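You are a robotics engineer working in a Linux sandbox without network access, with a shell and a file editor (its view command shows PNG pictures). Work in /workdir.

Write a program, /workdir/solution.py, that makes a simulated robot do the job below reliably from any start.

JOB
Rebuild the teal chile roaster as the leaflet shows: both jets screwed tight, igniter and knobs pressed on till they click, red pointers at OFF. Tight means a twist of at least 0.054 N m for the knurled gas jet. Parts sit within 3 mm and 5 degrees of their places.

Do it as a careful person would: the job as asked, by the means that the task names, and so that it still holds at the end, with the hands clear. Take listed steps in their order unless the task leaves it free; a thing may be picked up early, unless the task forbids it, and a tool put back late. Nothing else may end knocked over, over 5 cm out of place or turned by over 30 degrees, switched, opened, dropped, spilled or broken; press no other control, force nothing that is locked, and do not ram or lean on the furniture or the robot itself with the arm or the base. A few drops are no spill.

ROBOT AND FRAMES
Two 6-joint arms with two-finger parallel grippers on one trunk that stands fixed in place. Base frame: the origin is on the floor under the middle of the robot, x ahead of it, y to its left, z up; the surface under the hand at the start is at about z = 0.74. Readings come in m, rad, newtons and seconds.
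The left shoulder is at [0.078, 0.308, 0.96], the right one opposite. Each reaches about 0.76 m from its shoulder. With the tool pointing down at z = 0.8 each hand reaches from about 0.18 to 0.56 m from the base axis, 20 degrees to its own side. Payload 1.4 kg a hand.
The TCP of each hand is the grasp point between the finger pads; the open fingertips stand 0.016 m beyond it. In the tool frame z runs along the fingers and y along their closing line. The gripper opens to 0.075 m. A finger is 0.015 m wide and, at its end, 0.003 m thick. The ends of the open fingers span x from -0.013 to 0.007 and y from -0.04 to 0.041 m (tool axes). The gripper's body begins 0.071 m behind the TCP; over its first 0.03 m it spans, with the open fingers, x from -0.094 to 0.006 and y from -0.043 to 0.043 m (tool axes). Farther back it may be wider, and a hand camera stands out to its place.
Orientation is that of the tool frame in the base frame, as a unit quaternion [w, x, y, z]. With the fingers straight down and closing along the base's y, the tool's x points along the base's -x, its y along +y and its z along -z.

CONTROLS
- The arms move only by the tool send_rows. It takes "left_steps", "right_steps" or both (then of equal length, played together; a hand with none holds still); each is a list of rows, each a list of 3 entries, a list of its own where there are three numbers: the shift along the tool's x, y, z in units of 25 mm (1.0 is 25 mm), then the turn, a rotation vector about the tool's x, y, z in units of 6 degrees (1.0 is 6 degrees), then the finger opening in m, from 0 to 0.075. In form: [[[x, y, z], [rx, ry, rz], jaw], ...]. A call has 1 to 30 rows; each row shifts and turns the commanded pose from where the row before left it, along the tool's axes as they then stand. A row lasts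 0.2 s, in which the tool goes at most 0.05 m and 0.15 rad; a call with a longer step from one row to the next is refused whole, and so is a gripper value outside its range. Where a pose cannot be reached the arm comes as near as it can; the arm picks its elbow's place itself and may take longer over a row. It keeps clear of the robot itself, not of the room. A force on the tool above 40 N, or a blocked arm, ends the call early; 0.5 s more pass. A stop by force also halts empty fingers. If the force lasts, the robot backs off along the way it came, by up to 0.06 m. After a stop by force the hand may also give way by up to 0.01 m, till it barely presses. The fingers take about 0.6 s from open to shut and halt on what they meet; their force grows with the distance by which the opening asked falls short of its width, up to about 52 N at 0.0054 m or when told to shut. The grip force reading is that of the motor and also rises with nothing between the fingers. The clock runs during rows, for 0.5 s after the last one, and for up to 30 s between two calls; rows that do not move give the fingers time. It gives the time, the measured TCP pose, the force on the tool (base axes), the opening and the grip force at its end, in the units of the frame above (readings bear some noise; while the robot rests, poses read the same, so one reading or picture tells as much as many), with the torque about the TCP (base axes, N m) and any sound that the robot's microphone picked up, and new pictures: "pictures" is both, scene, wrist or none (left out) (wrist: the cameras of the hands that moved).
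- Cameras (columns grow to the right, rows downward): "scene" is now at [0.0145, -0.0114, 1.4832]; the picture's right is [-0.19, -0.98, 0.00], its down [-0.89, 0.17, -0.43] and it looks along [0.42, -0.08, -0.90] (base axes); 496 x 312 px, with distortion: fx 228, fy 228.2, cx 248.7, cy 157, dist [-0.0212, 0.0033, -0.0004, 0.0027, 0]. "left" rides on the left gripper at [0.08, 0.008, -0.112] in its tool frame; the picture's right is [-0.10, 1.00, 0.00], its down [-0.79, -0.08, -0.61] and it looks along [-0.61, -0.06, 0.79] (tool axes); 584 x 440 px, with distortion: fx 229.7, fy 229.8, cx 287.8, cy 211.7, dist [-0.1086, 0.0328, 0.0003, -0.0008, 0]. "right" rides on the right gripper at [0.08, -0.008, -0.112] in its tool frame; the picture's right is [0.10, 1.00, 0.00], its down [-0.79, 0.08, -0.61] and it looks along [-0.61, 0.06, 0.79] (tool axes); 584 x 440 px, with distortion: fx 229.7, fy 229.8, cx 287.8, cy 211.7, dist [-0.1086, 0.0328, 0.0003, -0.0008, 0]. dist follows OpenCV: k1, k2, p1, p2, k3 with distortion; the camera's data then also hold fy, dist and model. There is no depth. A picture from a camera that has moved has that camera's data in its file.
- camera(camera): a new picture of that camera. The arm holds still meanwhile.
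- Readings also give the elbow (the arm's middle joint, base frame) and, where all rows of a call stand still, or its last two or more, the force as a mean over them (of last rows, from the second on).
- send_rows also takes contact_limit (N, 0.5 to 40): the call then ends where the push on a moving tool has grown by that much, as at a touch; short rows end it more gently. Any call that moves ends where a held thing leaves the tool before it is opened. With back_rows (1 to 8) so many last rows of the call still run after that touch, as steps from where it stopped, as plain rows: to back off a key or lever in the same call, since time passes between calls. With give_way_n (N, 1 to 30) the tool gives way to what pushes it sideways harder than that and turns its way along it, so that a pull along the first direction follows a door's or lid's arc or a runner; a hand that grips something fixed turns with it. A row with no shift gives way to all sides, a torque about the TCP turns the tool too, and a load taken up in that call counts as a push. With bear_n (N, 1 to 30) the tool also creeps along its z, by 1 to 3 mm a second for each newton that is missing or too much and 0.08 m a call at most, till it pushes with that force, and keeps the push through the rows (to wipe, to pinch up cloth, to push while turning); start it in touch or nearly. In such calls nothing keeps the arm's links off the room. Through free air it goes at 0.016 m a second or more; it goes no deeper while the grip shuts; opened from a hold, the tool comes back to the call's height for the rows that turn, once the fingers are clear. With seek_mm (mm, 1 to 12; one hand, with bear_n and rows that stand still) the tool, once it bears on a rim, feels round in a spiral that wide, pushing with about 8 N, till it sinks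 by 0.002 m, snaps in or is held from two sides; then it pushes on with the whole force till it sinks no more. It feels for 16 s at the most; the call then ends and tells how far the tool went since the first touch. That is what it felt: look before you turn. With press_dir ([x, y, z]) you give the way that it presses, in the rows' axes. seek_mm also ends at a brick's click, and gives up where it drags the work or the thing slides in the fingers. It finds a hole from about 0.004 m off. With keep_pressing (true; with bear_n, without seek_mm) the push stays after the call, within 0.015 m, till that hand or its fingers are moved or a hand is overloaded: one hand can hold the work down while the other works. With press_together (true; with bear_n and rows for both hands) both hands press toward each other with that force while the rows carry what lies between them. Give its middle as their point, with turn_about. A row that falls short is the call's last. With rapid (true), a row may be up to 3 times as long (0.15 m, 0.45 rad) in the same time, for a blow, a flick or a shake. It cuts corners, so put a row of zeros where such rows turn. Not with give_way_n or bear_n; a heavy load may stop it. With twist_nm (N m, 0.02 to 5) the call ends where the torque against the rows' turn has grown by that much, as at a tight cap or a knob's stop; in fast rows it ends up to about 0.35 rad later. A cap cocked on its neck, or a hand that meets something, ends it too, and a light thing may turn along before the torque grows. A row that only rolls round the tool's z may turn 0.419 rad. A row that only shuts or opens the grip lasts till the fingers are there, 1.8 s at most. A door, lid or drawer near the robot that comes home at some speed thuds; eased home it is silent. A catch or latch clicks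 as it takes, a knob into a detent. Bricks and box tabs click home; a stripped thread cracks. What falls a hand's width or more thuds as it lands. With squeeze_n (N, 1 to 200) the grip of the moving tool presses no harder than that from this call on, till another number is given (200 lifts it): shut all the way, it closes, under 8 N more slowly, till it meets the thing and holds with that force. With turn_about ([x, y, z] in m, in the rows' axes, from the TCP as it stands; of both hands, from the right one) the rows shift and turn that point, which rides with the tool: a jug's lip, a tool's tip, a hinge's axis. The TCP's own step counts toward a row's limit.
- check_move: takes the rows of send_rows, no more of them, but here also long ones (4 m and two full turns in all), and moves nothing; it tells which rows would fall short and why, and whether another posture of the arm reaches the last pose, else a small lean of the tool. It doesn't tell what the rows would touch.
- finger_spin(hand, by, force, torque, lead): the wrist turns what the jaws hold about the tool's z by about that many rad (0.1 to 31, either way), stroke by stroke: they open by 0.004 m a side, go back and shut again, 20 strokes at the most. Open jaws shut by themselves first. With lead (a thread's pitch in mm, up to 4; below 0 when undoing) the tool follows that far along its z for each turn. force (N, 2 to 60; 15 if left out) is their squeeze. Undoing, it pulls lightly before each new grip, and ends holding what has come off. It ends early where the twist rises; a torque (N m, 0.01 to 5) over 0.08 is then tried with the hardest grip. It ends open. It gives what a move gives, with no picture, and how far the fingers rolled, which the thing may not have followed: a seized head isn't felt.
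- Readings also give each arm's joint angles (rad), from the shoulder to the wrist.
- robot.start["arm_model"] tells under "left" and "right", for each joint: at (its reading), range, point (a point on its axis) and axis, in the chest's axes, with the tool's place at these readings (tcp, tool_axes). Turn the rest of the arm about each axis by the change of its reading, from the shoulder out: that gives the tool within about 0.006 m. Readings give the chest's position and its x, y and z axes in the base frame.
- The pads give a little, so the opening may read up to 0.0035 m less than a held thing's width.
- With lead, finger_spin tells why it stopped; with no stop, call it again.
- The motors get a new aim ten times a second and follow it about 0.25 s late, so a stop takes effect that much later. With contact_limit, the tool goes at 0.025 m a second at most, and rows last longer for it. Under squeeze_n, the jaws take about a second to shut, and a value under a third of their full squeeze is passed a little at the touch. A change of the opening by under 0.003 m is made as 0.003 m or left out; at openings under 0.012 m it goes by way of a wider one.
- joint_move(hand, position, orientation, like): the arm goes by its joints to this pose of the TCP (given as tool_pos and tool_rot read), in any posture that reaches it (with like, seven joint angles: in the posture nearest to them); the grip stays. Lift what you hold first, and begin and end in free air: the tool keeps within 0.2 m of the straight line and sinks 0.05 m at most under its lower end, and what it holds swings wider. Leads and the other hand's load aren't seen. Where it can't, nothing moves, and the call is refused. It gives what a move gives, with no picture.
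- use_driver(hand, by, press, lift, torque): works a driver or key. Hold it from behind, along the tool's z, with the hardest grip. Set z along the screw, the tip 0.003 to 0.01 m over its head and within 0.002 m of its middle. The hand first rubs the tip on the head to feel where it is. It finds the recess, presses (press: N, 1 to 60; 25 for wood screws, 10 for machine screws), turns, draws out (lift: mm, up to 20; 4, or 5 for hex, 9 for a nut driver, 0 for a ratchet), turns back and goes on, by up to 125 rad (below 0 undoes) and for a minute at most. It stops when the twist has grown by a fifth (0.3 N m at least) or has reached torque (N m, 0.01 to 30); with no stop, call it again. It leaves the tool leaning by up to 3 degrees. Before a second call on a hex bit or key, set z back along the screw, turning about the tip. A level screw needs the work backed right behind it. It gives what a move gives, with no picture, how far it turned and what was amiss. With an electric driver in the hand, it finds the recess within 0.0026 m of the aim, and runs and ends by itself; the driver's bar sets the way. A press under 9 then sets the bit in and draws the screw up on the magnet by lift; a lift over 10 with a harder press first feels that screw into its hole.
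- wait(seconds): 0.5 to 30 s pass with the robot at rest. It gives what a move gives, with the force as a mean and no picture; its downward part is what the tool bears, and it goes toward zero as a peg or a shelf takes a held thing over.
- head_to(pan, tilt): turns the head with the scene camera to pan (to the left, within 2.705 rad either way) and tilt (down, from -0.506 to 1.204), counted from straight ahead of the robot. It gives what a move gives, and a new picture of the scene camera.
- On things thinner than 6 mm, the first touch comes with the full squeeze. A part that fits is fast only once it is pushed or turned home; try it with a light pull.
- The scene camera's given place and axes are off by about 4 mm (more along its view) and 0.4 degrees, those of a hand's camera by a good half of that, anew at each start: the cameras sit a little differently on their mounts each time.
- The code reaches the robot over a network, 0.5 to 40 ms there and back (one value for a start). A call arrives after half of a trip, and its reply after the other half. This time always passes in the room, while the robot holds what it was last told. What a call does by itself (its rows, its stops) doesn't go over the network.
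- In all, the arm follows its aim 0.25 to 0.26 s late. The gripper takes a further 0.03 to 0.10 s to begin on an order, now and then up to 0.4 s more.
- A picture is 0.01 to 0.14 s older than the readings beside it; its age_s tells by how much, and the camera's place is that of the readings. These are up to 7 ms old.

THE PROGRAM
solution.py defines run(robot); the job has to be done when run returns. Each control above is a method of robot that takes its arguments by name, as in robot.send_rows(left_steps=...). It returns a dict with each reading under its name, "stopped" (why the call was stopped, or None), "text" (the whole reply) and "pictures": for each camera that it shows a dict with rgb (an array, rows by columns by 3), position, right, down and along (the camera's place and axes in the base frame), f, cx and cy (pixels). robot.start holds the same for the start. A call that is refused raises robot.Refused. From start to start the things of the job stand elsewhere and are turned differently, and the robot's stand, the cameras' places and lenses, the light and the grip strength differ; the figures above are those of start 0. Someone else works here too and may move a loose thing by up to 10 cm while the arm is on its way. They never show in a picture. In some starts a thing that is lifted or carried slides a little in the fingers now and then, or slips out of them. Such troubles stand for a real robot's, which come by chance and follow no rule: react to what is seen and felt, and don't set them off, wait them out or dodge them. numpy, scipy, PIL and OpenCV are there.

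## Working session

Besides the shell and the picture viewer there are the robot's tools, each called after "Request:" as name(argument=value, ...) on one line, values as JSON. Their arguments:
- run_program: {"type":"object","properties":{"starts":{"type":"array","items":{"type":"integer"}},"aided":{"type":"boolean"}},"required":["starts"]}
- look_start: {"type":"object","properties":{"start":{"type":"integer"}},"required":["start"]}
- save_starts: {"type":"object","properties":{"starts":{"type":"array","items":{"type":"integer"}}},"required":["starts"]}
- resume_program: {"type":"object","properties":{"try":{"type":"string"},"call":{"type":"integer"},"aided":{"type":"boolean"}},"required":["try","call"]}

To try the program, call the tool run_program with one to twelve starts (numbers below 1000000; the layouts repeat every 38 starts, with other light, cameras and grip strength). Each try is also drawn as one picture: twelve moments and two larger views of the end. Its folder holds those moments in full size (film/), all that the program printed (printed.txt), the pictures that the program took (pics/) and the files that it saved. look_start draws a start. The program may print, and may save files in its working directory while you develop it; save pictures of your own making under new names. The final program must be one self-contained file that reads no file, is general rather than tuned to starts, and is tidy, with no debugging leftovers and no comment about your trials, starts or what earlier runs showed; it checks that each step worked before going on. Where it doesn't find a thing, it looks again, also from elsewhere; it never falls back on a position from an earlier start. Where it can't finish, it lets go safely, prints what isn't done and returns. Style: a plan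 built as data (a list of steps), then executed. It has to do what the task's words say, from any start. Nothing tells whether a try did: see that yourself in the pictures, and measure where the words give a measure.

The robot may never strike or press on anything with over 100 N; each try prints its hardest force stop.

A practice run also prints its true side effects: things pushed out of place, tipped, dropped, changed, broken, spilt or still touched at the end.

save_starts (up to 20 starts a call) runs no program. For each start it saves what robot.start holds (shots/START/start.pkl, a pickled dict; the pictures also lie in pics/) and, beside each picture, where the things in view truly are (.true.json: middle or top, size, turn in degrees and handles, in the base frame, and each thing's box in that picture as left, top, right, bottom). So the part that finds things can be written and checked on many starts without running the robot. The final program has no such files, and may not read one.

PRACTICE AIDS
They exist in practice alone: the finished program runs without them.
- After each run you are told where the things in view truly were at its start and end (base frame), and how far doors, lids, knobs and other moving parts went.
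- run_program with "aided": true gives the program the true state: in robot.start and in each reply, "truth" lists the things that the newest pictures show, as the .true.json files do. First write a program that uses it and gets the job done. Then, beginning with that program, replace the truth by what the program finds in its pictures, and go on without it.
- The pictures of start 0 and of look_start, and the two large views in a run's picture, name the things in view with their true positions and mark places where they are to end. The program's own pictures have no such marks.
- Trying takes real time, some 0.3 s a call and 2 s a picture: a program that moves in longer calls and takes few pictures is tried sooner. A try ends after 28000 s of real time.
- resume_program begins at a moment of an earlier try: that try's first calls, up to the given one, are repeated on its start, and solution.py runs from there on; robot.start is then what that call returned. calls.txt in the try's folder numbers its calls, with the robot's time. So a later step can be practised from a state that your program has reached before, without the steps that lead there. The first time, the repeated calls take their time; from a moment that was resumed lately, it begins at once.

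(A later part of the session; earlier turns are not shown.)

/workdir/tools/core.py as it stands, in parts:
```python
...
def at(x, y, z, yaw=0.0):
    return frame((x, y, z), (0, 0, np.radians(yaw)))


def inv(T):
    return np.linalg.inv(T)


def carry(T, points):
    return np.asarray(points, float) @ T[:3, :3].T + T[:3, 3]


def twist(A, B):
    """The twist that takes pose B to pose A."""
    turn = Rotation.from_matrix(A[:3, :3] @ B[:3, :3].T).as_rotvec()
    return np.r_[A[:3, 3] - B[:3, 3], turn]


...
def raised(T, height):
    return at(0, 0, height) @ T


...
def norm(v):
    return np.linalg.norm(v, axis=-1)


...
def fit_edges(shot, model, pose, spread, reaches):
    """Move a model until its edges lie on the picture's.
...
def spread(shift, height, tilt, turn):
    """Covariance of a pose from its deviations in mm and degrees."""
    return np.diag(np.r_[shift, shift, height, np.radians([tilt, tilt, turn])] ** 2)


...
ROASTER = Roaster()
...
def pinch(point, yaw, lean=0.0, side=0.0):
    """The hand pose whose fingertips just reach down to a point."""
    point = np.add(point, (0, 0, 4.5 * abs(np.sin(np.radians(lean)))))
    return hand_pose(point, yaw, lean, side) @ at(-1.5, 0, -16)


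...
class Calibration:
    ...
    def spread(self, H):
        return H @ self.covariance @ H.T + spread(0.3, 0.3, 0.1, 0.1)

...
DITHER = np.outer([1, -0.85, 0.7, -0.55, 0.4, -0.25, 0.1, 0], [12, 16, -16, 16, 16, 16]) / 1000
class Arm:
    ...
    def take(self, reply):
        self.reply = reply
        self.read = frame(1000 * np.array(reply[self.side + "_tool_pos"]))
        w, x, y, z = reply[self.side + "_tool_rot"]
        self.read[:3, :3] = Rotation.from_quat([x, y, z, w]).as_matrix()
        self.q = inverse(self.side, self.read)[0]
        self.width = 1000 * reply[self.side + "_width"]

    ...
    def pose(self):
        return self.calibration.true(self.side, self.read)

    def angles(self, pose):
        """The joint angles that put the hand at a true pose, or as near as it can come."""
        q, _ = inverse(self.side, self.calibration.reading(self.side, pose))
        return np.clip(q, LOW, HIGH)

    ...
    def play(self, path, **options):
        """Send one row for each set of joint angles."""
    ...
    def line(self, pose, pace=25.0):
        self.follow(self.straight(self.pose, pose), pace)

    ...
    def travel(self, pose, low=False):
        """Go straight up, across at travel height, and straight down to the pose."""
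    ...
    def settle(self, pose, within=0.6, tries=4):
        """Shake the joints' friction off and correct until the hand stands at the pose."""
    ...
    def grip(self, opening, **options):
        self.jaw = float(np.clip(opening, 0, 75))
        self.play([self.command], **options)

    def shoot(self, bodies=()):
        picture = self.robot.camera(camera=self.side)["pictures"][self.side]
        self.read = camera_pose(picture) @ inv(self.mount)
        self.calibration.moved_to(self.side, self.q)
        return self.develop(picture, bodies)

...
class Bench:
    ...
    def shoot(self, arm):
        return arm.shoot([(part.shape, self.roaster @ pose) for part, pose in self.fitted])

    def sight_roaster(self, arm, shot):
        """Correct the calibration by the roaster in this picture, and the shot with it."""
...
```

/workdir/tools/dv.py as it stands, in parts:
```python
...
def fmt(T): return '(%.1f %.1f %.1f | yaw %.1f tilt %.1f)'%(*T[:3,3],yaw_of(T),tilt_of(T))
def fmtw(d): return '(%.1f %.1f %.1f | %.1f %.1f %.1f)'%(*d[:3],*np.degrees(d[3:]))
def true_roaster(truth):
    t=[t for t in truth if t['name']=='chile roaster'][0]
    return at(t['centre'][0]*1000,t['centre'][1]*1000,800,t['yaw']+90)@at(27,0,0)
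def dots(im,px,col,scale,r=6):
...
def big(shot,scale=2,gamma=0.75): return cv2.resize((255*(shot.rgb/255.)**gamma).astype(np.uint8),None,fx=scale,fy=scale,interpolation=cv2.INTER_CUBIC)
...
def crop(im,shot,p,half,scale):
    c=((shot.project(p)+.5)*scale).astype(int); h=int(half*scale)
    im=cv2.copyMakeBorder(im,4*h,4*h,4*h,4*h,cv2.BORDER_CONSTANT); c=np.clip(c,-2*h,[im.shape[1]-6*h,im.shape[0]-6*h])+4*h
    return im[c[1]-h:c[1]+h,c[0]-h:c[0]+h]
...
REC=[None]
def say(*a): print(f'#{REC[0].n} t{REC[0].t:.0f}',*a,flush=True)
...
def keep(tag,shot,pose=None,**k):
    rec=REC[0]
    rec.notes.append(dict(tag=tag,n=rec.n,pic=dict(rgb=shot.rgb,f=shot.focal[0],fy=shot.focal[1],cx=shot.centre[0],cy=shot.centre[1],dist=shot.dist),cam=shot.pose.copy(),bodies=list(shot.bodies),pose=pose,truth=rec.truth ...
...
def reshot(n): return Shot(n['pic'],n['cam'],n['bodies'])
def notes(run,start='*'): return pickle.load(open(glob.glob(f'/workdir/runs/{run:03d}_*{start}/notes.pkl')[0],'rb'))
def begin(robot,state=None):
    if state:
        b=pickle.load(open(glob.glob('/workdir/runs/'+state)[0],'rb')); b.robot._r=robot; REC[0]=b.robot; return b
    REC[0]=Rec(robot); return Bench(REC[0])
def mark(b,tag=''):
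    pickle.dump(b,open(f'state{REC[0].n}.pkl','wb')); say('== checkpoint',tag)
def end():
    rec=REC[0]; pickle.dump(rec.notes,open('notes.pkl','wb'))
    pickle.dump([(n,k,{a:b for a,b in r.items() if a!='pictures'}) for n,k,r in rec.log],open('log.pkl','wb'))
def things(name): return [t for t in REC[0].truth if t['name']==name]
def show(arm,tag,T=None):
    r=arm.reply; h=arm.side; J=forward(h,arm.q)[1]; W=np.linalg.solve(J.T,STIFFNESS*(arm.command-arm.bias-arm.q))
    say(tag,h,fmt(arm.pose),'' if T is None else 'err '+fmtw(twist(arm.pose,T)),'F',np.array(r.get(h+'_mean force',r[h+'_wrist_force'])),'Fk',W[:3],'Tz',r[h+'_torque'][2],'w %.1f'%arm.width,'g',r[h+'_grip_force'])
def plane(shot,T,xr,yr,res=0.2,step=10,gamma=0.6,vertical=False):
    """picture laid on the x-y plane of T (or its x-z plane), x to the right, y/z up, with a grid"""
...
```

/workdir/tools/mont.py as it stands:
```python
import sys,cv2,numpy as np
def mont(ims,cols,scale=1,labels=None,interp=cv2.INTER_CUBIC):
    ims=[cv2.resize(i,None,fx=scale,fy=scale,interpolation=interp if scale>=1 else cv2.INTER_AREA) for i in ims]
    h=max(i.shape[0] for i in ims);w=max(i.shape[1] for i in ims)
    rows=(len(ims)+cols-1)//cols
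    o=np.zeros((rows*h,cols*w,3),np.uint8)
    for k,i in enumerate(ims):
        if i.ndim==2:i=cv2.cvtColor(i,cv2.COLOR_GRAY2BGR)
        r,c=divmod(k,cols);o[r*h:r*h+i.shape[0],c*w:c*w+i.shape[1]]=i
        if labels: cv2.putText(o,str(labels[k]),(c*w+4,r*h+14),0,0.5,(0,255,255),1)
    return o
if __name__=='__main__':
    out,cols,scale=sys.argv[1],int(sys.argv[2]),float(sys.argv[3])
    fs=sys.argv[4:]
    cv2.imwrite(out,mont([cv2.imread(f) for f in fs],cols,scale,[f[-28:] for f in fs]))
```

View /workdir/v/a.png

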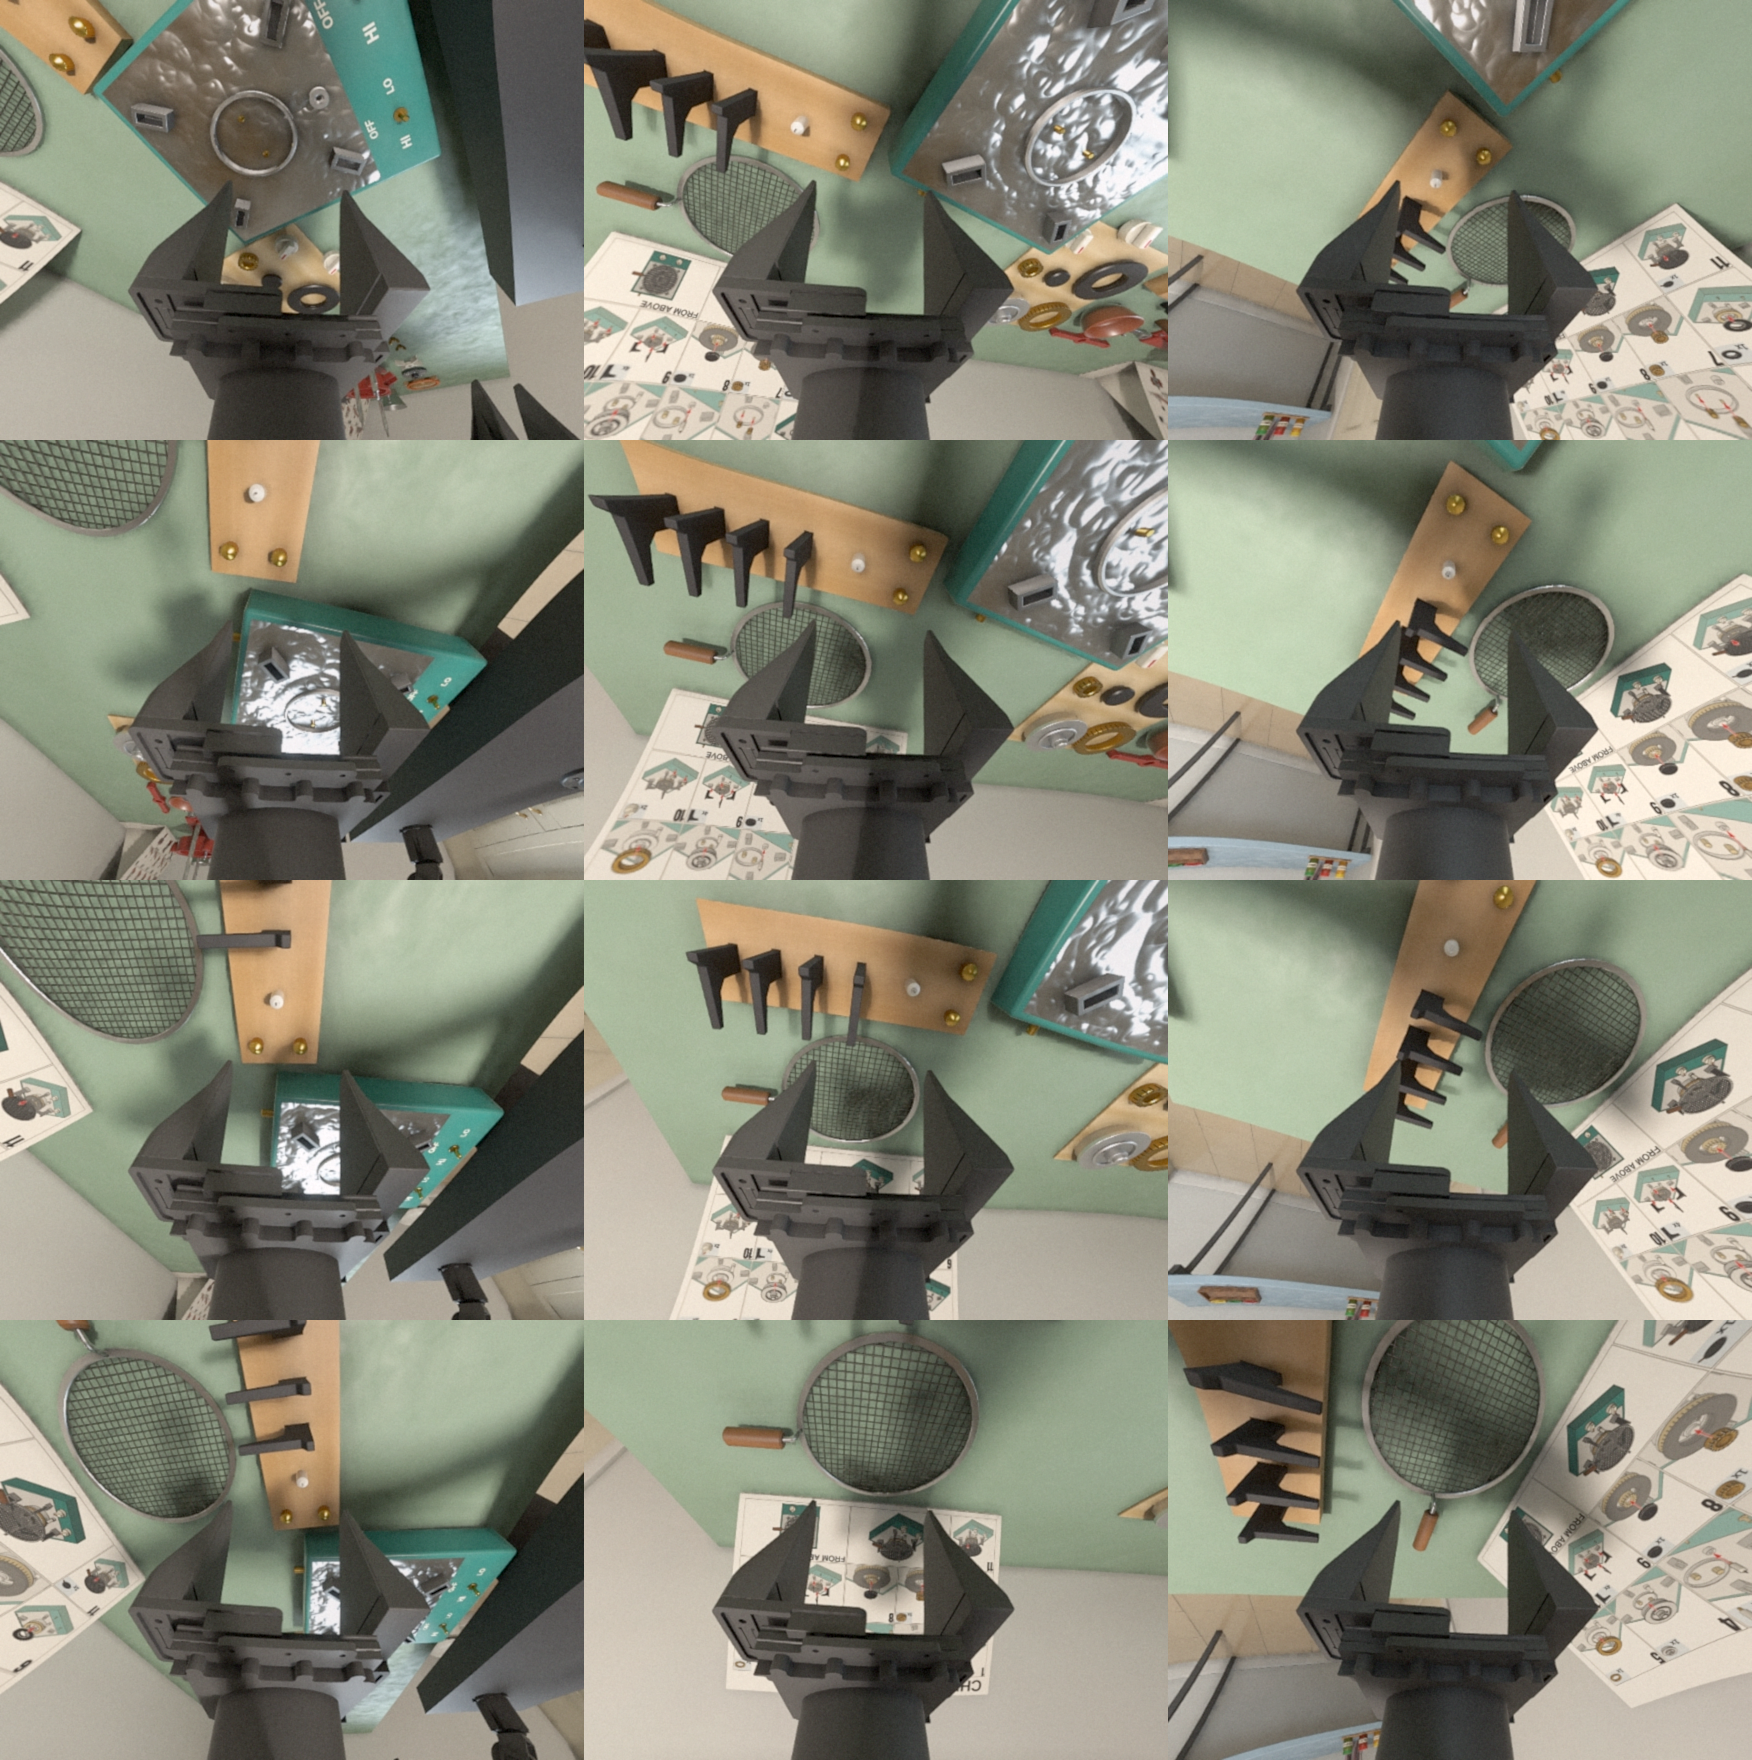

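```bash
cd /workdir; cat >> tools/dv.py <<'E'
def tpose(t): return at(*(1000*np.array(t['centre'])),t['yaw'])
def nearest(name,p): 
    c=things(name)
    return min(c,key=lambda t:norm(1000*np.array(t['centre'])-p)) if c else None
def tshow(b,name,p):
    t=nearest(name,np.array(p))
    if t is None: return say(name,'not in truth')
    TR=[x for x in REC[0].truth if x['name']=='chile roaster']
    TR=true_roaster(TR) if TR else b.roaster
    say('   truth',name,1000*np.array(t['centre']),'yaw',t['yaw'],'tilt',t['tilt'],'z',t['foot_top_z'],'size',t['size'],'| on roaster',carry(inv(TR),1000*np.array(t['centre'])),'roaster',fmt(TR))
def snap(b,arm,tag,name=None):
    s=b.shoot(arm); keep(tag,s,arm.pose,width=arm.width)
    if name: tshow(b,name,arm.pose[:3,3])
    return s
def resync(arm):
    q=Rotation.from_matrix(arm.read[:3,:3]).as_quat()
    arm.take(arm.robot.joint_move(hand=arm.side,position=(arm.read[:3,3]/1000).tolist(),orientation=[q[3],*q[:3]]))
    arm.command=arm.q
def dmont(run,out,idx=None,half=110,scale=2,cols=4,p=(0,0,10),start='*'):
    N=notes(run,start); ims=[];lab=[]
    for i,n in enumerate(N):
        if idx is not None and i not in idx: continue
        if idx is None and n['tag']=='roaster': continue
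        s=reshot(n); ims.append(crop(big(s,scale),s,carry(s.bodies[0][1],p),half,scale)[...,::-1]); lab.append(f"{i} {n['tag']} #{n['n']}")
    cv2.imwrite('/workdir/v/'+out,mont(ims,cols,1,lab))
E
cat > solution.py <<'E'
import sys; sys.path.insert(0,'/workdir/tools')
from dv import *
def run(robot):
    b=begin(robot,'014*/state122.pkl'); L,R=b.arms; rb=REC[0]
    try:
        name='knurled gas jet'
        G=pinch((427,-175,766),20); R.jaw=35
        R.travel(raised(G,25)); R.settle(raised(G,25)); snap(b,R,'above',name)
        R.line(G); R.settle(G); show(R,'at',G); snap(b,R,'at',name)
        R.grip(0,squeeze_n=20); show(R,'gripped',G); snap(b,R,'gripped',name)
        R.line(raised(G,40)); show(R,'lifted'); snap(b,R,'lifted',name)
        P=lambda z: pinch(carry(b.roaster,(0,23,z+4)),45)
        R.travel(P(40)); R.settle(P(40)); b.sight_roaster(R,snap(b,R,'over',name))
        R.line(P(14)); R.settle(P(14)); show(R,'over',P(14)); b.sight_roaster(R,snap(b,R,'near',name))
        R.settle(P(14)); show(R,'over',P(14))
        mark(b,'jet over stud')
        for z in (11,8,5,2,-1,-4):
            R.play(R.angles(P(z))+R.bias+0.5*DITHER); show(R,f'z{z}',P(0))
        snap(b,R,'down',name)
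        mark(b,'jet on stud')
        for k in range(3):
            r=rb.finger_spin(hand='right',by=12,force=15,torque=0.07,lead=1.0); print(r['text']); R.take(r); show(R,'spun',P(0)); snap(b,R,'spun',name)
    finally: end()
E
```

```text
(no output)
```

Request:
resume_program(try="014_start2", call=122, aided=true)

```text
start 2: the program ran to its end; ended at 272 s after 41 calls; force stops 0; side effects: roaster body is still touched; roaster jet0 is still touched; picture: runs/015_start2/film.png
truly, at the start (base frame, m): chile roaster middle [0.573, 0.0, 0.779], turned -90.0 degrees; burner body middle [0.647, 0.221, 0.767], turned -90.0 degrees; large flame ring middle [0.647, 0.367, 0.753], turned -90.0 degrees; large flame cover middle [0.498, 0.365, 0.752], turned -90.0 degrees; small flame ring middle [0.53, 0.183, 0.753], turned -90.0 degrees; small flame cover middle [0.53, 0.255, 0.753], turned -90.0 degrees; pan support middle [0.47, -0.274, 0.784], turned -179.0 degrees; pan support middle [0.471, -0.314, 0.784], turned -179.0 degrees; pan support middle [0.472, -0.354, 0.784], turned -179.0 degrees; pan support middle [0.472, -0.394, 0.784], turned -179.0 degrees; roasting screen middle [0.622, -0.3, 0.758], turned -90.0 degrees; knurled gas jet middle [0.427, -0.175, 0.77], turned -89.0 degrees; knurled gas jet middle [0.473, -0.174, 0.77], turned -89.0 degrees; spark igniter middle [0.45, -0.225, 0.769], turned -89.0 degrees; gas knob middle [0.445, 0.187, 0.76], turned -65.0 degrees; gas knob middle [0.397, 0.273, 0.758], turned -73.0 degrees
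truly, at the end (base frame, m): chile roaster middle [0.329, 0.0, 0.779], turned -94.0 degrees; burner body middle [0.647, 0.221, 0.767], turned -90.0 degrees; large flame ring middle [0.647, 0.367, 0.753], turned -90.0 degrees; large flame cover middle [0.498, 0.365, 0.752], turned -90.0 degrees; small flame ring middle [0.53, 0.183, 0.753], turned -90.0 degrees; small flame cover middle [0.53, 0.255, 0.753], turned -90.0 degrees; pan support middle [0.47, -0.274, 0.784], turned -179.0 degrees; pan support middle [0.471, -0.314, 0.784], turned -179.0 degrees; pan support middle [0.472, -0.354, 0.784], turned -179.0 degrees; pan support middle [0.472, -0.394, 0.784], turned -179.0 degrees; roasting screen middle [0.622, -0.3, 0.758], turned -90.0 degrees; knurled gas jet middle [0.353, 0.021, 0.811], turned -82.0 degrees; knurled gas jet middle [0.473, -0.174, 0.77], turned -89.0 degrees; spark igniter middle [0.45, -0.225, 0.769], turned -89.0 degrees; gas knob middle [0.445, 0.187, 0.76], turned -65.0 degrees; gas knob middle [0.397, 0.273, 0.758], turned -73.0 degrees
[0.6, 0.3, 0.2]
left_mean force: [0.36, 0.1, -0.14]
left_torque: [0.0, 0.01, 0.02]
left_width: 0.075
left_grip_force: 0.1
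left_joint angles: [-0.67, -0.084, 0.0, 1.986, 1.105, 1.55, 0.037]
left_elbow: [0.0579, 0.2991, 1.2228]
right_tool_pos: [0.3494, -0.0035, 0.8223]
right_tool_rot: [-0.027, 0.038, 0.999, -0.023]
right_wrist_force: [1.1, 0.7, -0.6]
right_mean force: [0.8, 0.93, -0.27]
right_torque: [-0.08, -0.04, 0.06]
right_width: 0.0535
right_grip_force: 11.4
right_joint angles: [0.719, 0.855, 0.0, 1.251, 1.105, 1.566, 0.796]
right_elbow: [0.2251, -0.1549, 1.1329]
chest position: [-0.0001, 0.0001, 0.9599]
chest axes: [[1.0, 0.0, 0.0], [0.0, 1.0, 0.0], [0.0, 0.0, 1.0]]
head pan, tilt: [0.0, 0.949]
fingers rolled: 0.0
strokes: 0
stopped: the jaws are shut, and hold nothing
#160 t270 spun right (352.8 2.1 820.9 | yaw 146.7 tilt 2.1) err (-5.6 -20.0 0.9 | -2.2 -0.2 -53.2) F [ 0.8  0.9 -0.3] Fk [149.3 129.1  21.6] Tz 0.06 w 53.5 g 11.4
#161 t270    truth knurled gas jet [353.  21. 811.] yaw -82.0 tilt 0 z [0.803, 0.819] size [0.015, 0.015, 0.016] | on roaster [-4.5 22.6 11. ] roaster (355.9 -1.9 800.0 | yaw -4.0 tilt 0.0)
   #162 t272 finger_spin: fingers rolled: 0.0 | strokes: 0 | stopped: the jaws are shut, and hold nothing
time_s: 271.8
left_tool_pos: [0.2498, 0.4439, 0.9563]
left_tool_rot: [0.068, -0.345, 0.936, 0.011]
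left_wrist_force: [-0.5, 0.2, 0.2]
left_mean force: [0.31, 0.07, 0.08]
left_torque: [-0.01, 0.05, -0.02]
left_width: 0.075
left_grip_force: 0.1
left_joint angles: [-0.67, -0.084, 0.0, 1.986, 1.105, 1.55, 0.037]
left_elbow: [0.0579, 0.2991, 1.2228]
right_tool_pos: [0.3494, -0.0035, 0.8223]
right_tool_rot: [-0.027, 0.038, 0.999, -0.023]
right_wrist_force: [0.6, 1.4, -0.1]
right_mean force: [0.68, 1.0, -0.51]
right_torque: [-0.09, 0.03, 0.05]
right_width: 0.0535
right_grip_force: 11.0
right_joint angles: [0.719, 0.855, 0.0, 1.251, 1.105, 1.566, 0.796]
right_elbow: [0.2251, -0.1549, 1.1329]
chest position: [-0.0001, 0.0001, 0.9599]
chest axes: [[1.0, 0.0, 0.0], [0.0, 1.0, 0.0], [0.0, 0.0, 1.0]]
head pan, tilt: [0.0, 0.949]
fingers rolled: 0.0
strokes: 0
stopped: the jaws are shut, and hold nothing
#162 t272 spun right (352.8 2.1 820.9 | yaw 146.7 tilt 2.1) err (-5.6 -20.0 0.9 | -2.2 -0.2 -53.2) F [ 0.7  1.  -0.5] Fk [149.3 129.1  21.6] Tz 0.05 w 53.5 g 11.0
#163 t272    truth knurled gas jet [353.  21. 811.] yaw -82.0 tilt 0 z [0.803, 0.819] size [0.015, 0.015, 0.016] | on roaster [-4.5 22.6 11. ] roaster (355.9 -1.9 800.0 | yaw -4.0 tilt 0.0)
```

```bash
cd /workdir; grep -a '^ *#' runs/015_start2/printed.txt | cut -c1-260; python - <<'E'
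import sys; sys.path.insert(0,'tools')
from dv import *
dmont(15,'a.png',half=90,scale=2.4)
E
```

```text
#127 t191    truth knurled gas jet [ 427. -175.  770.] yaw -89.0 tilt 0 z [0.762, 0.777] size [0.015, 0.015, 0.016] | on roaster [  83.  -167.7  -30. ] roaster (355.9 -1.9 800.0 | yaw -4.0 tilt 0.0)
#132 t201 at right (428.7 -174.4 781.7 | yaw 166.6 tilt 0.1) err (0.3 0.0 -0.3 | -0.1 -0.0 -0.1) F [-1.2  0.7 -0.4] Fk [-0.9 -0.3  0.1] Tz -0.02 w 35.0 g 0.0
#133 t201    truth knurled gas jet [ 427. -175.  770.] yaw -89.0 tilt 0 z [0.762, 0.777] size [0.015, 0.015, 0.016] | on roaster [  83.  -167.7  -30. ] roaster (355.9 -1.9 800.0 | yaw -4.0 tilt 0.0)
#134 t203 gripped right (428.5 -174.4 782.2 | yaw 56.3 tilt 0.1) err (0.1 0.1 0.2 | 0.1 -0.1 -0.1) F [-1.7 -0.6 -0. ] Fk [ 2.2  0.8 -0.1] Tz -0.02 w 13.4 g 16.2
#135 t203    truth knurled gas jet [ 426. -174.  770.] yaw -91.0 tilt 0 z [0.762, 0.778] size [0.015, 0.015, 0.016] | on roaster [  81.9 -166.8  -30. ] roaster (355.9 -1.9 800.0 | yaw -4.0 tilt 0.0)
#136 t205 lifted right (428.1 -174.7 817.1 | yaw 20.2 tilt 0.5)  F [ 2.8  0.9 -1.4] Fk [-4.8 -1.6  1.5] Tz 0.01 w 13.4 g 16.1
#137 t205    truth knurled gas jet [ 425. -174.  804.] yaw -91.0 tilt 0 z [0.796, 0.812] size [0.015, 0.015, 0.016] | on roaster [  80.9 -166.9    4. ] roaster (355.9 -1.9 800.0 | yaw -4.0 tilt 0.0)
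#142 t214    truth knurled gas jet [355.  23. 844.] yaw -66.0 tilt 0 z [0.837, 0.852] size [0.015, 0.015, 0.016] | on roaster [-2.7 24.8 44. ] roaster (355.9 -1.9 800.0 | yaw -4.0 tilt 0.0)
#142 t214 roaster (354.1 -1.3 800.5 | yaw -3.9 tilt 0.3) score 0.85 n 307 (-1.9 0.7 0.5 | 0.2 0.3 0.1)
#147 t224 over right (359.5 23.3 833.8 | yaw 158.4 tilt 0.1) err (1.1 1.2 -0.2 | 0.1 0.0 -0.1) F [0.4 0.  0.2] Fk [-5.3 -5.6 -1.3] Tz 0.03 w 13.4 g 16.4
#148 t224    truth knurled gas jet [354.  24. 819.] yaw -66.0 tilt 0 z [0.811, 0.827] size [0.015, 0.015, 0.016] | on roaster [-3.7 25.7 19. ] roaster (355.9 -1.9 800.0 | yaw -4.0 tilt 0.0)
#148 t224 roaster (355.3 -1.5 800.8 | yaw -4.0 tilt 0.1) score 0.81 n 296 (-0.4 0.4 0.8 | 0.1 0.0 0.0)
#150 t228 over right (358.5 22.1 833.7 | yaw 20.1 tilt 0.1) err (0.2 -0.1 -0.3 | -0.0 0.1 0.0) F [-6.2 -6.  -0.1] Fk [-1.6 -1.6 -0.3] Tz -0.01 w 13.4 g 16.8
#150 t228 == checkpoint jet over stud
#151 t230 z11 right (358.3 21.7 830.6 | yaw 114.6 tilt 0.2) err (-0.0 -0.5 10.6 | -0.2 0.0 0.0) F [ 0.9  1.1 -0.4] Fk [-0.8 -0.9 -0.1] Tz 0.02 w 13.4 g 16.3
#152 t232 z8 right (358.2 21.3 828.7 | yaw 144.5 tilt 0.3) err (-0.2 -0.8 8.7 | -0.3 -0.0 -0.2) F [-2.3 -3.6 -0.8] Fk [-0.6 -0.7 -0.4] Tz -0.06 w 13.4 g 15.7
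#153 t234 z5 right (357.9 20.5 825.0 | yaw 137.5 tilt 0.5) err (-0.5 -1.6 5.0 | -0.5 -0.0 -0.0) F [-1.2 -1.1 -0.6] Fk [ 0.3  0.2 -0. ] Tz 0.0 w 13.4 g 16.9
#154 t236 z2 right (358.2 20.5 824.9 | yaw 116.3 tilt 0.6) err (-0.2 -1.6 4.9 | -0.6 0.1 -0.0) F [-1.5 -1.7  0.2] Fk [-7.9 -8.2 -2.8] Tz 0.01 w 13.4 g 16.4
#155 t238 z-1 right (358.1 20.5 824.6 | yaw -167.7 tilt 0.4) err (-0.3 -1.7 4.6 | -0.3 -0.2 -0.0) F [-2.8 -0.9  2.1] Fk [ 1.3  1.3 -1.7] Tz -0.01 w 13.4 g 16.1
#156 t240 z-4 right (358.2 20.3 824.5 | yaw -154.5 tilt 0.1) err (-0.2 -1.9 4.5 | -0.1 -0.1 -0.0) F [-0.8  0.2  2.4] Fk [ 1.5  2.  -2.6] Tz 0.03 w 13.4 g 16.5
#157 t240    truth knurled gas jet [353.  21. 811.] yaw -67.0 tilt 0 z [0.803, 0.819] size [0.015, 0.015, 0.016] | on roaster [-4.5 22.6 11. ] roaster (355.9 -1.9 800.0 | yaw -4.0 tilt 0.0)
#157 t240 == checkpoint jet on stud
   #158 t268 finger_spin: fingers rolled: 0.279 | strokes: 1 | stopped: the grip shut on nothing
#158 t268 spun right (353.5 1.8 820.3 | yaw 154.8 tilt 2.2) err (-4.9 -20.4 0.3 | -2.2 -0.4 -53.3) F [ 0.7  1.  -0.4] Fk [149.3 129.1  21.6] Tz 0.06 w 53.5 g 11.5
#159 t268    truth knurled gas jet [353.  21. 811.] yaw -82.0 tilt 0 z [0.803, 0.819] size [0.015, 0.015, 0.016] | on roaster [-4.5 22.6 11. ] roaster (355.9 -1.9 800.0 | yaw -4.0 tilt 0.0)
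   #160 t270 finger_spin: fingers rolled: 0.0 | strokes: 0 | stopped: the jaws are shut, and hold nothing
#160 t270 spun right (352.8 2.1 820.9 | yaw 146.7 tilt 2.1) err (-5.6 -20.0 0.9 | -2.2 -0.2 -53.2) F [ 0.8  0.9 -0.3] Fk [149.3 129.1  21.6] Tz 0.06 w 53.5 g 11.4
#161 t270    truth knurled gas jet [353.  21. 811.] yaw -82.0 tilt 0 z [0.803, 0.819] size [0.015, 0.015, 0.016] | on roaster [-4.5 22.6 11. ] roaster (355.9 -1.9 800.0 | yaw -4.0 tilt 0.0)
   #162 t272 finger_spin: fingers rolled: 0.0 | strokes: 0 | stopped: the jaws are shut, and hold nothing
#162 t272 spun right (352.8 2.1 820.9 | yaw 146.7 tilt 2.1) err (-5.6 -20.0 0.9 | -2.2 -0.2 -53.2) F [ 0.7  1.  -0.5] Fk [149.3 129.1  21.6] Tz 0.05 w 53.5 g 11.0
#163 t272    truth knurled gas jet [353.  21. 811.] yaw -82.0 tilt 0 z [0.803, 0.819] size [0.015, 0.015, 0.016] | on roaster [-4.5 22.6 11. ] roaster (355.9 -1.9 800.0 | yaw -4.0 tilt 0.0)
```

View /workdir/v/a.png

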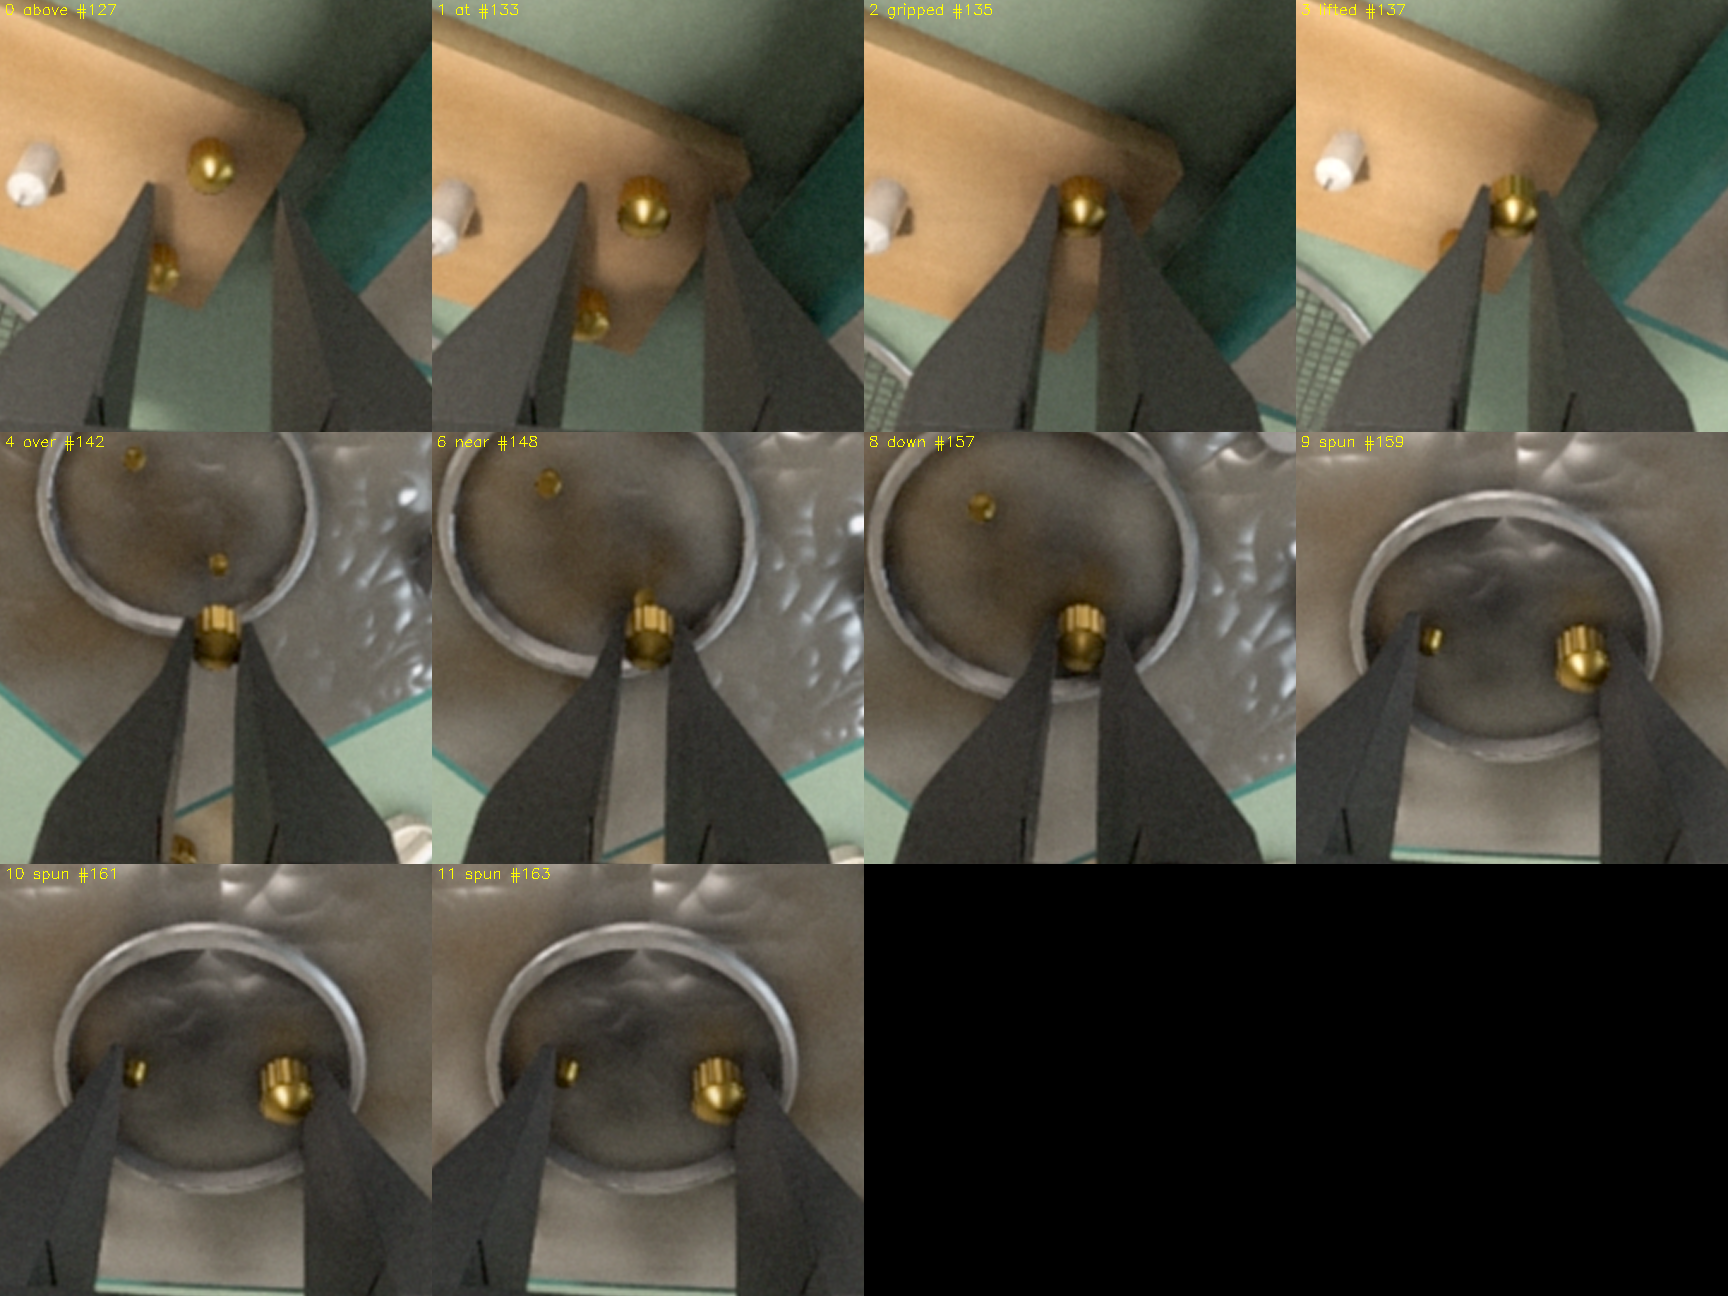

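```bash
cd /workdir; python - <<'E'
import sys; sys.path.insert(0,'tools')
from dv import *
N=notes(15); ims=[]
for i in (4,6,8,9,11):
    n=N[i]; s=reshot(n); TR=true_roaster(n['truth'])
    f=fit_edges(s,ROASTER,TR,spread(3,3,1,1),(5,3,2,2)); print(fmtw(twist(f.pose,TR)),f.score, fmt(s.bodies[0][1]), carry(inv(f.pose)@s.bodies[0][1],(0,0,16)))
    for z in (0,9):
        ims.append(plane(s,f.pose@at(0,0,z),(-50,50),(-50,50),0.25)[...,::-1])
cv2.imwrite('v/a.png',mont(ims,4))
E
```

```text
(-1.9 0.6 0.5 | 0.2 0.3 0.1) 0.8570567112532919 (358.4 22.6 859.6 | yaw -165.3 tilt 0.1) [ 2.4 24.3 42.9]
(-0.6 0.3 0.9 | 0.1 0.0 0.0) 0.8273795016844948 (358.7 23.8 833.8 | yaw 124.4 tilt 0.1) [ 1.6 25.6 16.9]
(0.0 0.9 -0.1 | 0.0 -0.0 -0.0) 0.8162226490964971 (357.5 20.7 824.8 | yaw -141.8 tilt 0.2) [ 0.1 21.6  8.8]
(-0.0 1.0 0.5 | 0.1 0.1 -0.2) 0.6662093012946259 (352.5 2.3 820.7 | yaw 145.1 tilt 2.1) [-3.9  2.3  4.2]
(-0.0 1.1 0.5 | 0.0 0.1 -0.2) 0.6888628005136302 (352.5 2.3 820.7 | yaw 144.9 tilt 2.1) [-3.9  2.3  4.2]
```

View /workdir/v/a.png

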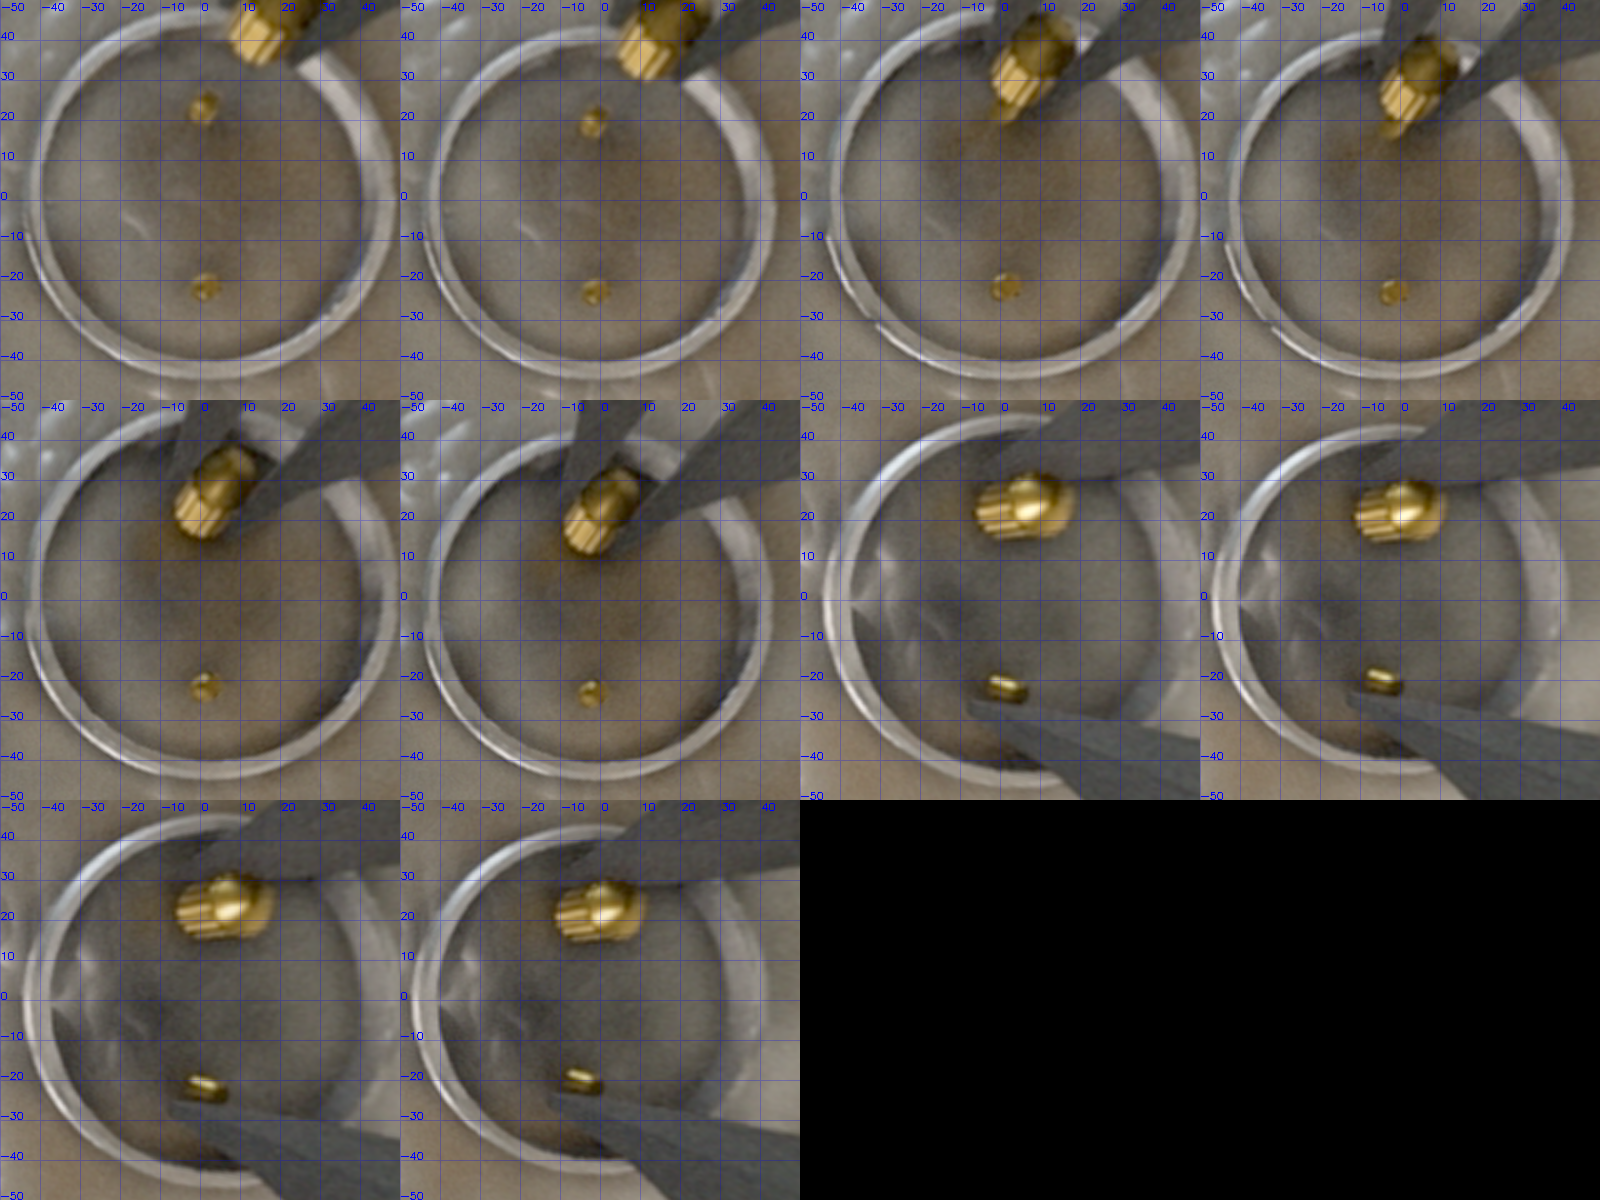

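```bash
cd /workdir; sed -i 's/@at(27,0,0)/@at(23,0,0)/' tools/dv.py; cat > solution.py <<'E'
import sys; sys.path.insert(0,'/workdir/tools')
from dv import *
def run(robot):
    b=begin(robot,'015*/state157.pkl'); L,R=b.arms; rb=REC[0]
    try:
        name='knurled gas jet'
        P=lambda z: pinch(carry(b.roaster,(0,23,z+4)),45)
        R.play(R.angles(P(4))+R.bias+0.5*DITHER); show(R,'eased',P(0))
        for k in [dict(by=0.5),dict(by=1.5),dict(by=3,lead=1.0),dict(by=6,lead=1.0,torque=0.07),dict(by=12,lead=1.0,torque=0.07)]:
            r=rb.finger_spin(hand='right',**k); R.take(r); show(R,f'spun {k}',P(0)); print(r['right_joint angles']); snap(b,R,'spun',name)
    finally: end()
E
```

```text
(no output)
```

Request:
resume_program(try="015_start2", call=157, aided=true)

```text
start 2: the program ran to its end; ended at 324 s after 11 calls; force stops 0; side effects: none; picture: runs/016_start2/film.png
truly, at the start (base frame, m): chile roaster middle [0.573, 0.0, 0.779], turned -90.0 degrees; burner body middle [0.647, 0.221, 0.767], turned -90.0 degrees; large flame ring middle [0.647, 0.367, 0.753], turned -90.0 degrees; large flame cover middle [0.498, 0.365, 0.752], turned -90.0 degrees; small flame ring middle [0.53, 0.183, 0.753], turned -90.0 degrees; small flame cover middle [0.53, 0.255, 0.753], turned -90.0 degrees; pan support middle [0.47, -0.274, 0.784], turned -179.0 degrees; pan support middle [0.471, -0.314, 0.784], turned -179.0 degrees; pan support middle [0.472, -0.354, 0.784], turned -179.0 degrees; pan support middle [0.472, -0.394, 0.784], turned -179.0 degrees; roasting screen middle [0.622, -0.3, 0.758], turned -90.0 degrees; knurled gas jet middle [0.427, -0.175, 0.77], turned -89.0 degrees; knurled gas jet middle [0.473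, -0.174, 0.77], turned -89.0 degrees; spark igniter middle [0.45, -0.225, 0.769], turned -89.0 degrees; gas knob middle [0.445, 0.187, 0.76], turned -65.0 degrees; gas knob middle [0.397, 0.273, 0.758], turned -73.0 degrees
truly, at the end (base frame, m): chile roaster middle [0.329, 0.0, 0.779], turned -94.0 degrees; burner body middle [0.647, 0.221, 0.767], turned -90.0 degrees; large flame ring middle [0.647, 0.367, 0.753], turned -90.0 degrees; large flame cover middle [0.498, 0.365, 0.752], turned -90.0 degrees; small flame ring middle [0.53, 0.183, 0.753], turned -90.0 degrees; small flame cover middle [0.53, 0.255, 0.753], turned -90.0 degrees; roasting screen middle [0.622, -0.3, 0.758], turned -90.0 degrees; knurled gas jet middle [0.353, 0.021, 0.811], turned -173.0 degrees; spark igniter middle [0.45, -0.225, 0.769], turned -89.0 degrees; gas knob middle [0.445, 0.187, 0.76], turned -65.0 degrees; gas knob middle [0.397, 0.273, 0.758], turned -73.0 degrees; mill spindle middle [0.445, 0.498, 0.838], turned -90.0 degrees; crank washer middle [0.445, 0.548, 0.778], turned -90.0 degrees; spindle block middle [0.445, 0.52, 0.758], turned -90.0 degrees; parts stand middle [0.451, -0.285, 0.751], turned -89.0 degrees; wing nut middle [0.425, 0.65, 0.749], turned 10.0 degrees
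3.7 | yaw 129.8 tilt 0.6) err (-0.2 -0.3 3.7 | -0.6 0.0 -28.2) F [ 0.9  0.8 -0.1] Fk [29.7 25.9  5.6] Tz 0.04 w 22.4 g 0.0
[0.773, 0.963, 0.0, 1.035, 1.189, 1.553, 0.412]
#160 t248    truth knurled gas jet [353.  21. 811.] yaw -95.0 tilt 0 z [0.803, 0.819] size [0.015, 0.015, 0.016] | on roaster [-0.5 22.6 11. ] roaster (351.9 -1.6 800.0 | yaw -4.0 tilt 0.0)
   #161 t282 finger_spin: fingers rolled: 1.1 | strokes: 4 | stopped: the arm has no room for the strokes
#161 t282 spun {'by': 1.5} right (359.8 14.7 817.8 | yaw 153.3 tilt 0.5) err (1.4 -7.5 -2.2 | -0.6 -0.1 -123.5) F [5.1 4.7 0.4] Fk [299.7 217.7  37.4] Tz 0.18 w 13.4 g 13.4
[0.714, 0.686, 0.0, 1.562, 0.935, 1.548, 2.016]
#162 t282    truth knurled gas jet [353.  21. 811.] yaw -154.0 tilt 0 z [0.803, 0.818] size [0.015, 0.015, 0.016] | on roaster [-0.5 22.6 11. ] roaster (351.9 -1.6 800.0 | yaw -4.0 tilt 0.0)
   #163 t320 finger_spin: fingers rolled: 0.035 | strokes: 2 | stopped: the grip shut on nothing
#163 t320 spun {'by': 3, 'lead': 1.0} right (359.8 8.6 818.0 | yaw -140.6 tilt 0.8) err (1.5 -13.6 -2.0 | -0.7 -0.6 -123.8) F [-0.7 -0.7  0.1] Fk [306.8 222.4  37.8] Tz 0.01 w 0.0 g 43.0
[0.705, 0.674, 0.0, 1.583, 0.932, 1.555, 2.012]
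#164 t320    truth knurled gas jet [353.  21. 811.] yaw -173.0 tilt 0 z [0.803, 0.818] size [0.015, 0.015, 0.016] | on roaster [-0.5 22.6 11. ] roaster (351.9 -1.6 800.0 | yaw -4.0 tilt 0.0)
   #165 t322 finger_spin: fingers rolled: 0.0 | strokes: 0 | stopped: the jaws are shut, and hold nothing
#165 t322 spun {'by': 6, 'lead': 1.0, 'torque': 0.07} right (359.8 8.7 818.0 | yaw -140.7 tilt 0.8) err (1.5 -13.5 -2.0 | -0.7 -0.6 -123.8) F [-0.7 -0.5  0.1] Fk [306.7 222.3  37.8] Tz -0.03 w 0.0 g 43.3
[0.705, 0.674, 0.0, 1.581, 0.932, 1.555, 2.012]
#166 t322    truth knurled gas jet [353.  21. 811.] yaw -173.0 tilt 0 z [0.803, 0.818] size [0.015, 0.015, 0.016] | on roaster [-0.5 22.6 11. ] roaster (351.9 -1.6 800.0 | yaw -4.0 tilt 0.0)
   #167 t324 finger_spin: fingers rolled: 0.0 | strokes: 0 | stopped: the jaws are shut, and hold nothing
#167 t324 spun {'by': 12, 'lead': 1.0, 'torque': 0.07} right (359.8 8.7 818.0 | yaw -140.7 tilt 0.8) err (1.5 -13.5 -2.0 | -0.7 -0.6 -123.8) F [-0.5 -0.7  0.1] Fk [306.7 222.3  37.8] Tz 0.01 w 0.0 g 43.1
[0.705, 0.674, 0.0, 1.581, 0.932, 1.555, 2.012]
#168 t324    truth knurled gas jet [353.  21. 811.] yaw -173.0 tilt 0 z [0.803, 0.818] size [0.015, 0.015, 0.016] | on roaster [-0.5 22.6 11. ] roaster (351.9 -1.6 800.0 | yaw -4.0 tilt 0.0)
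```

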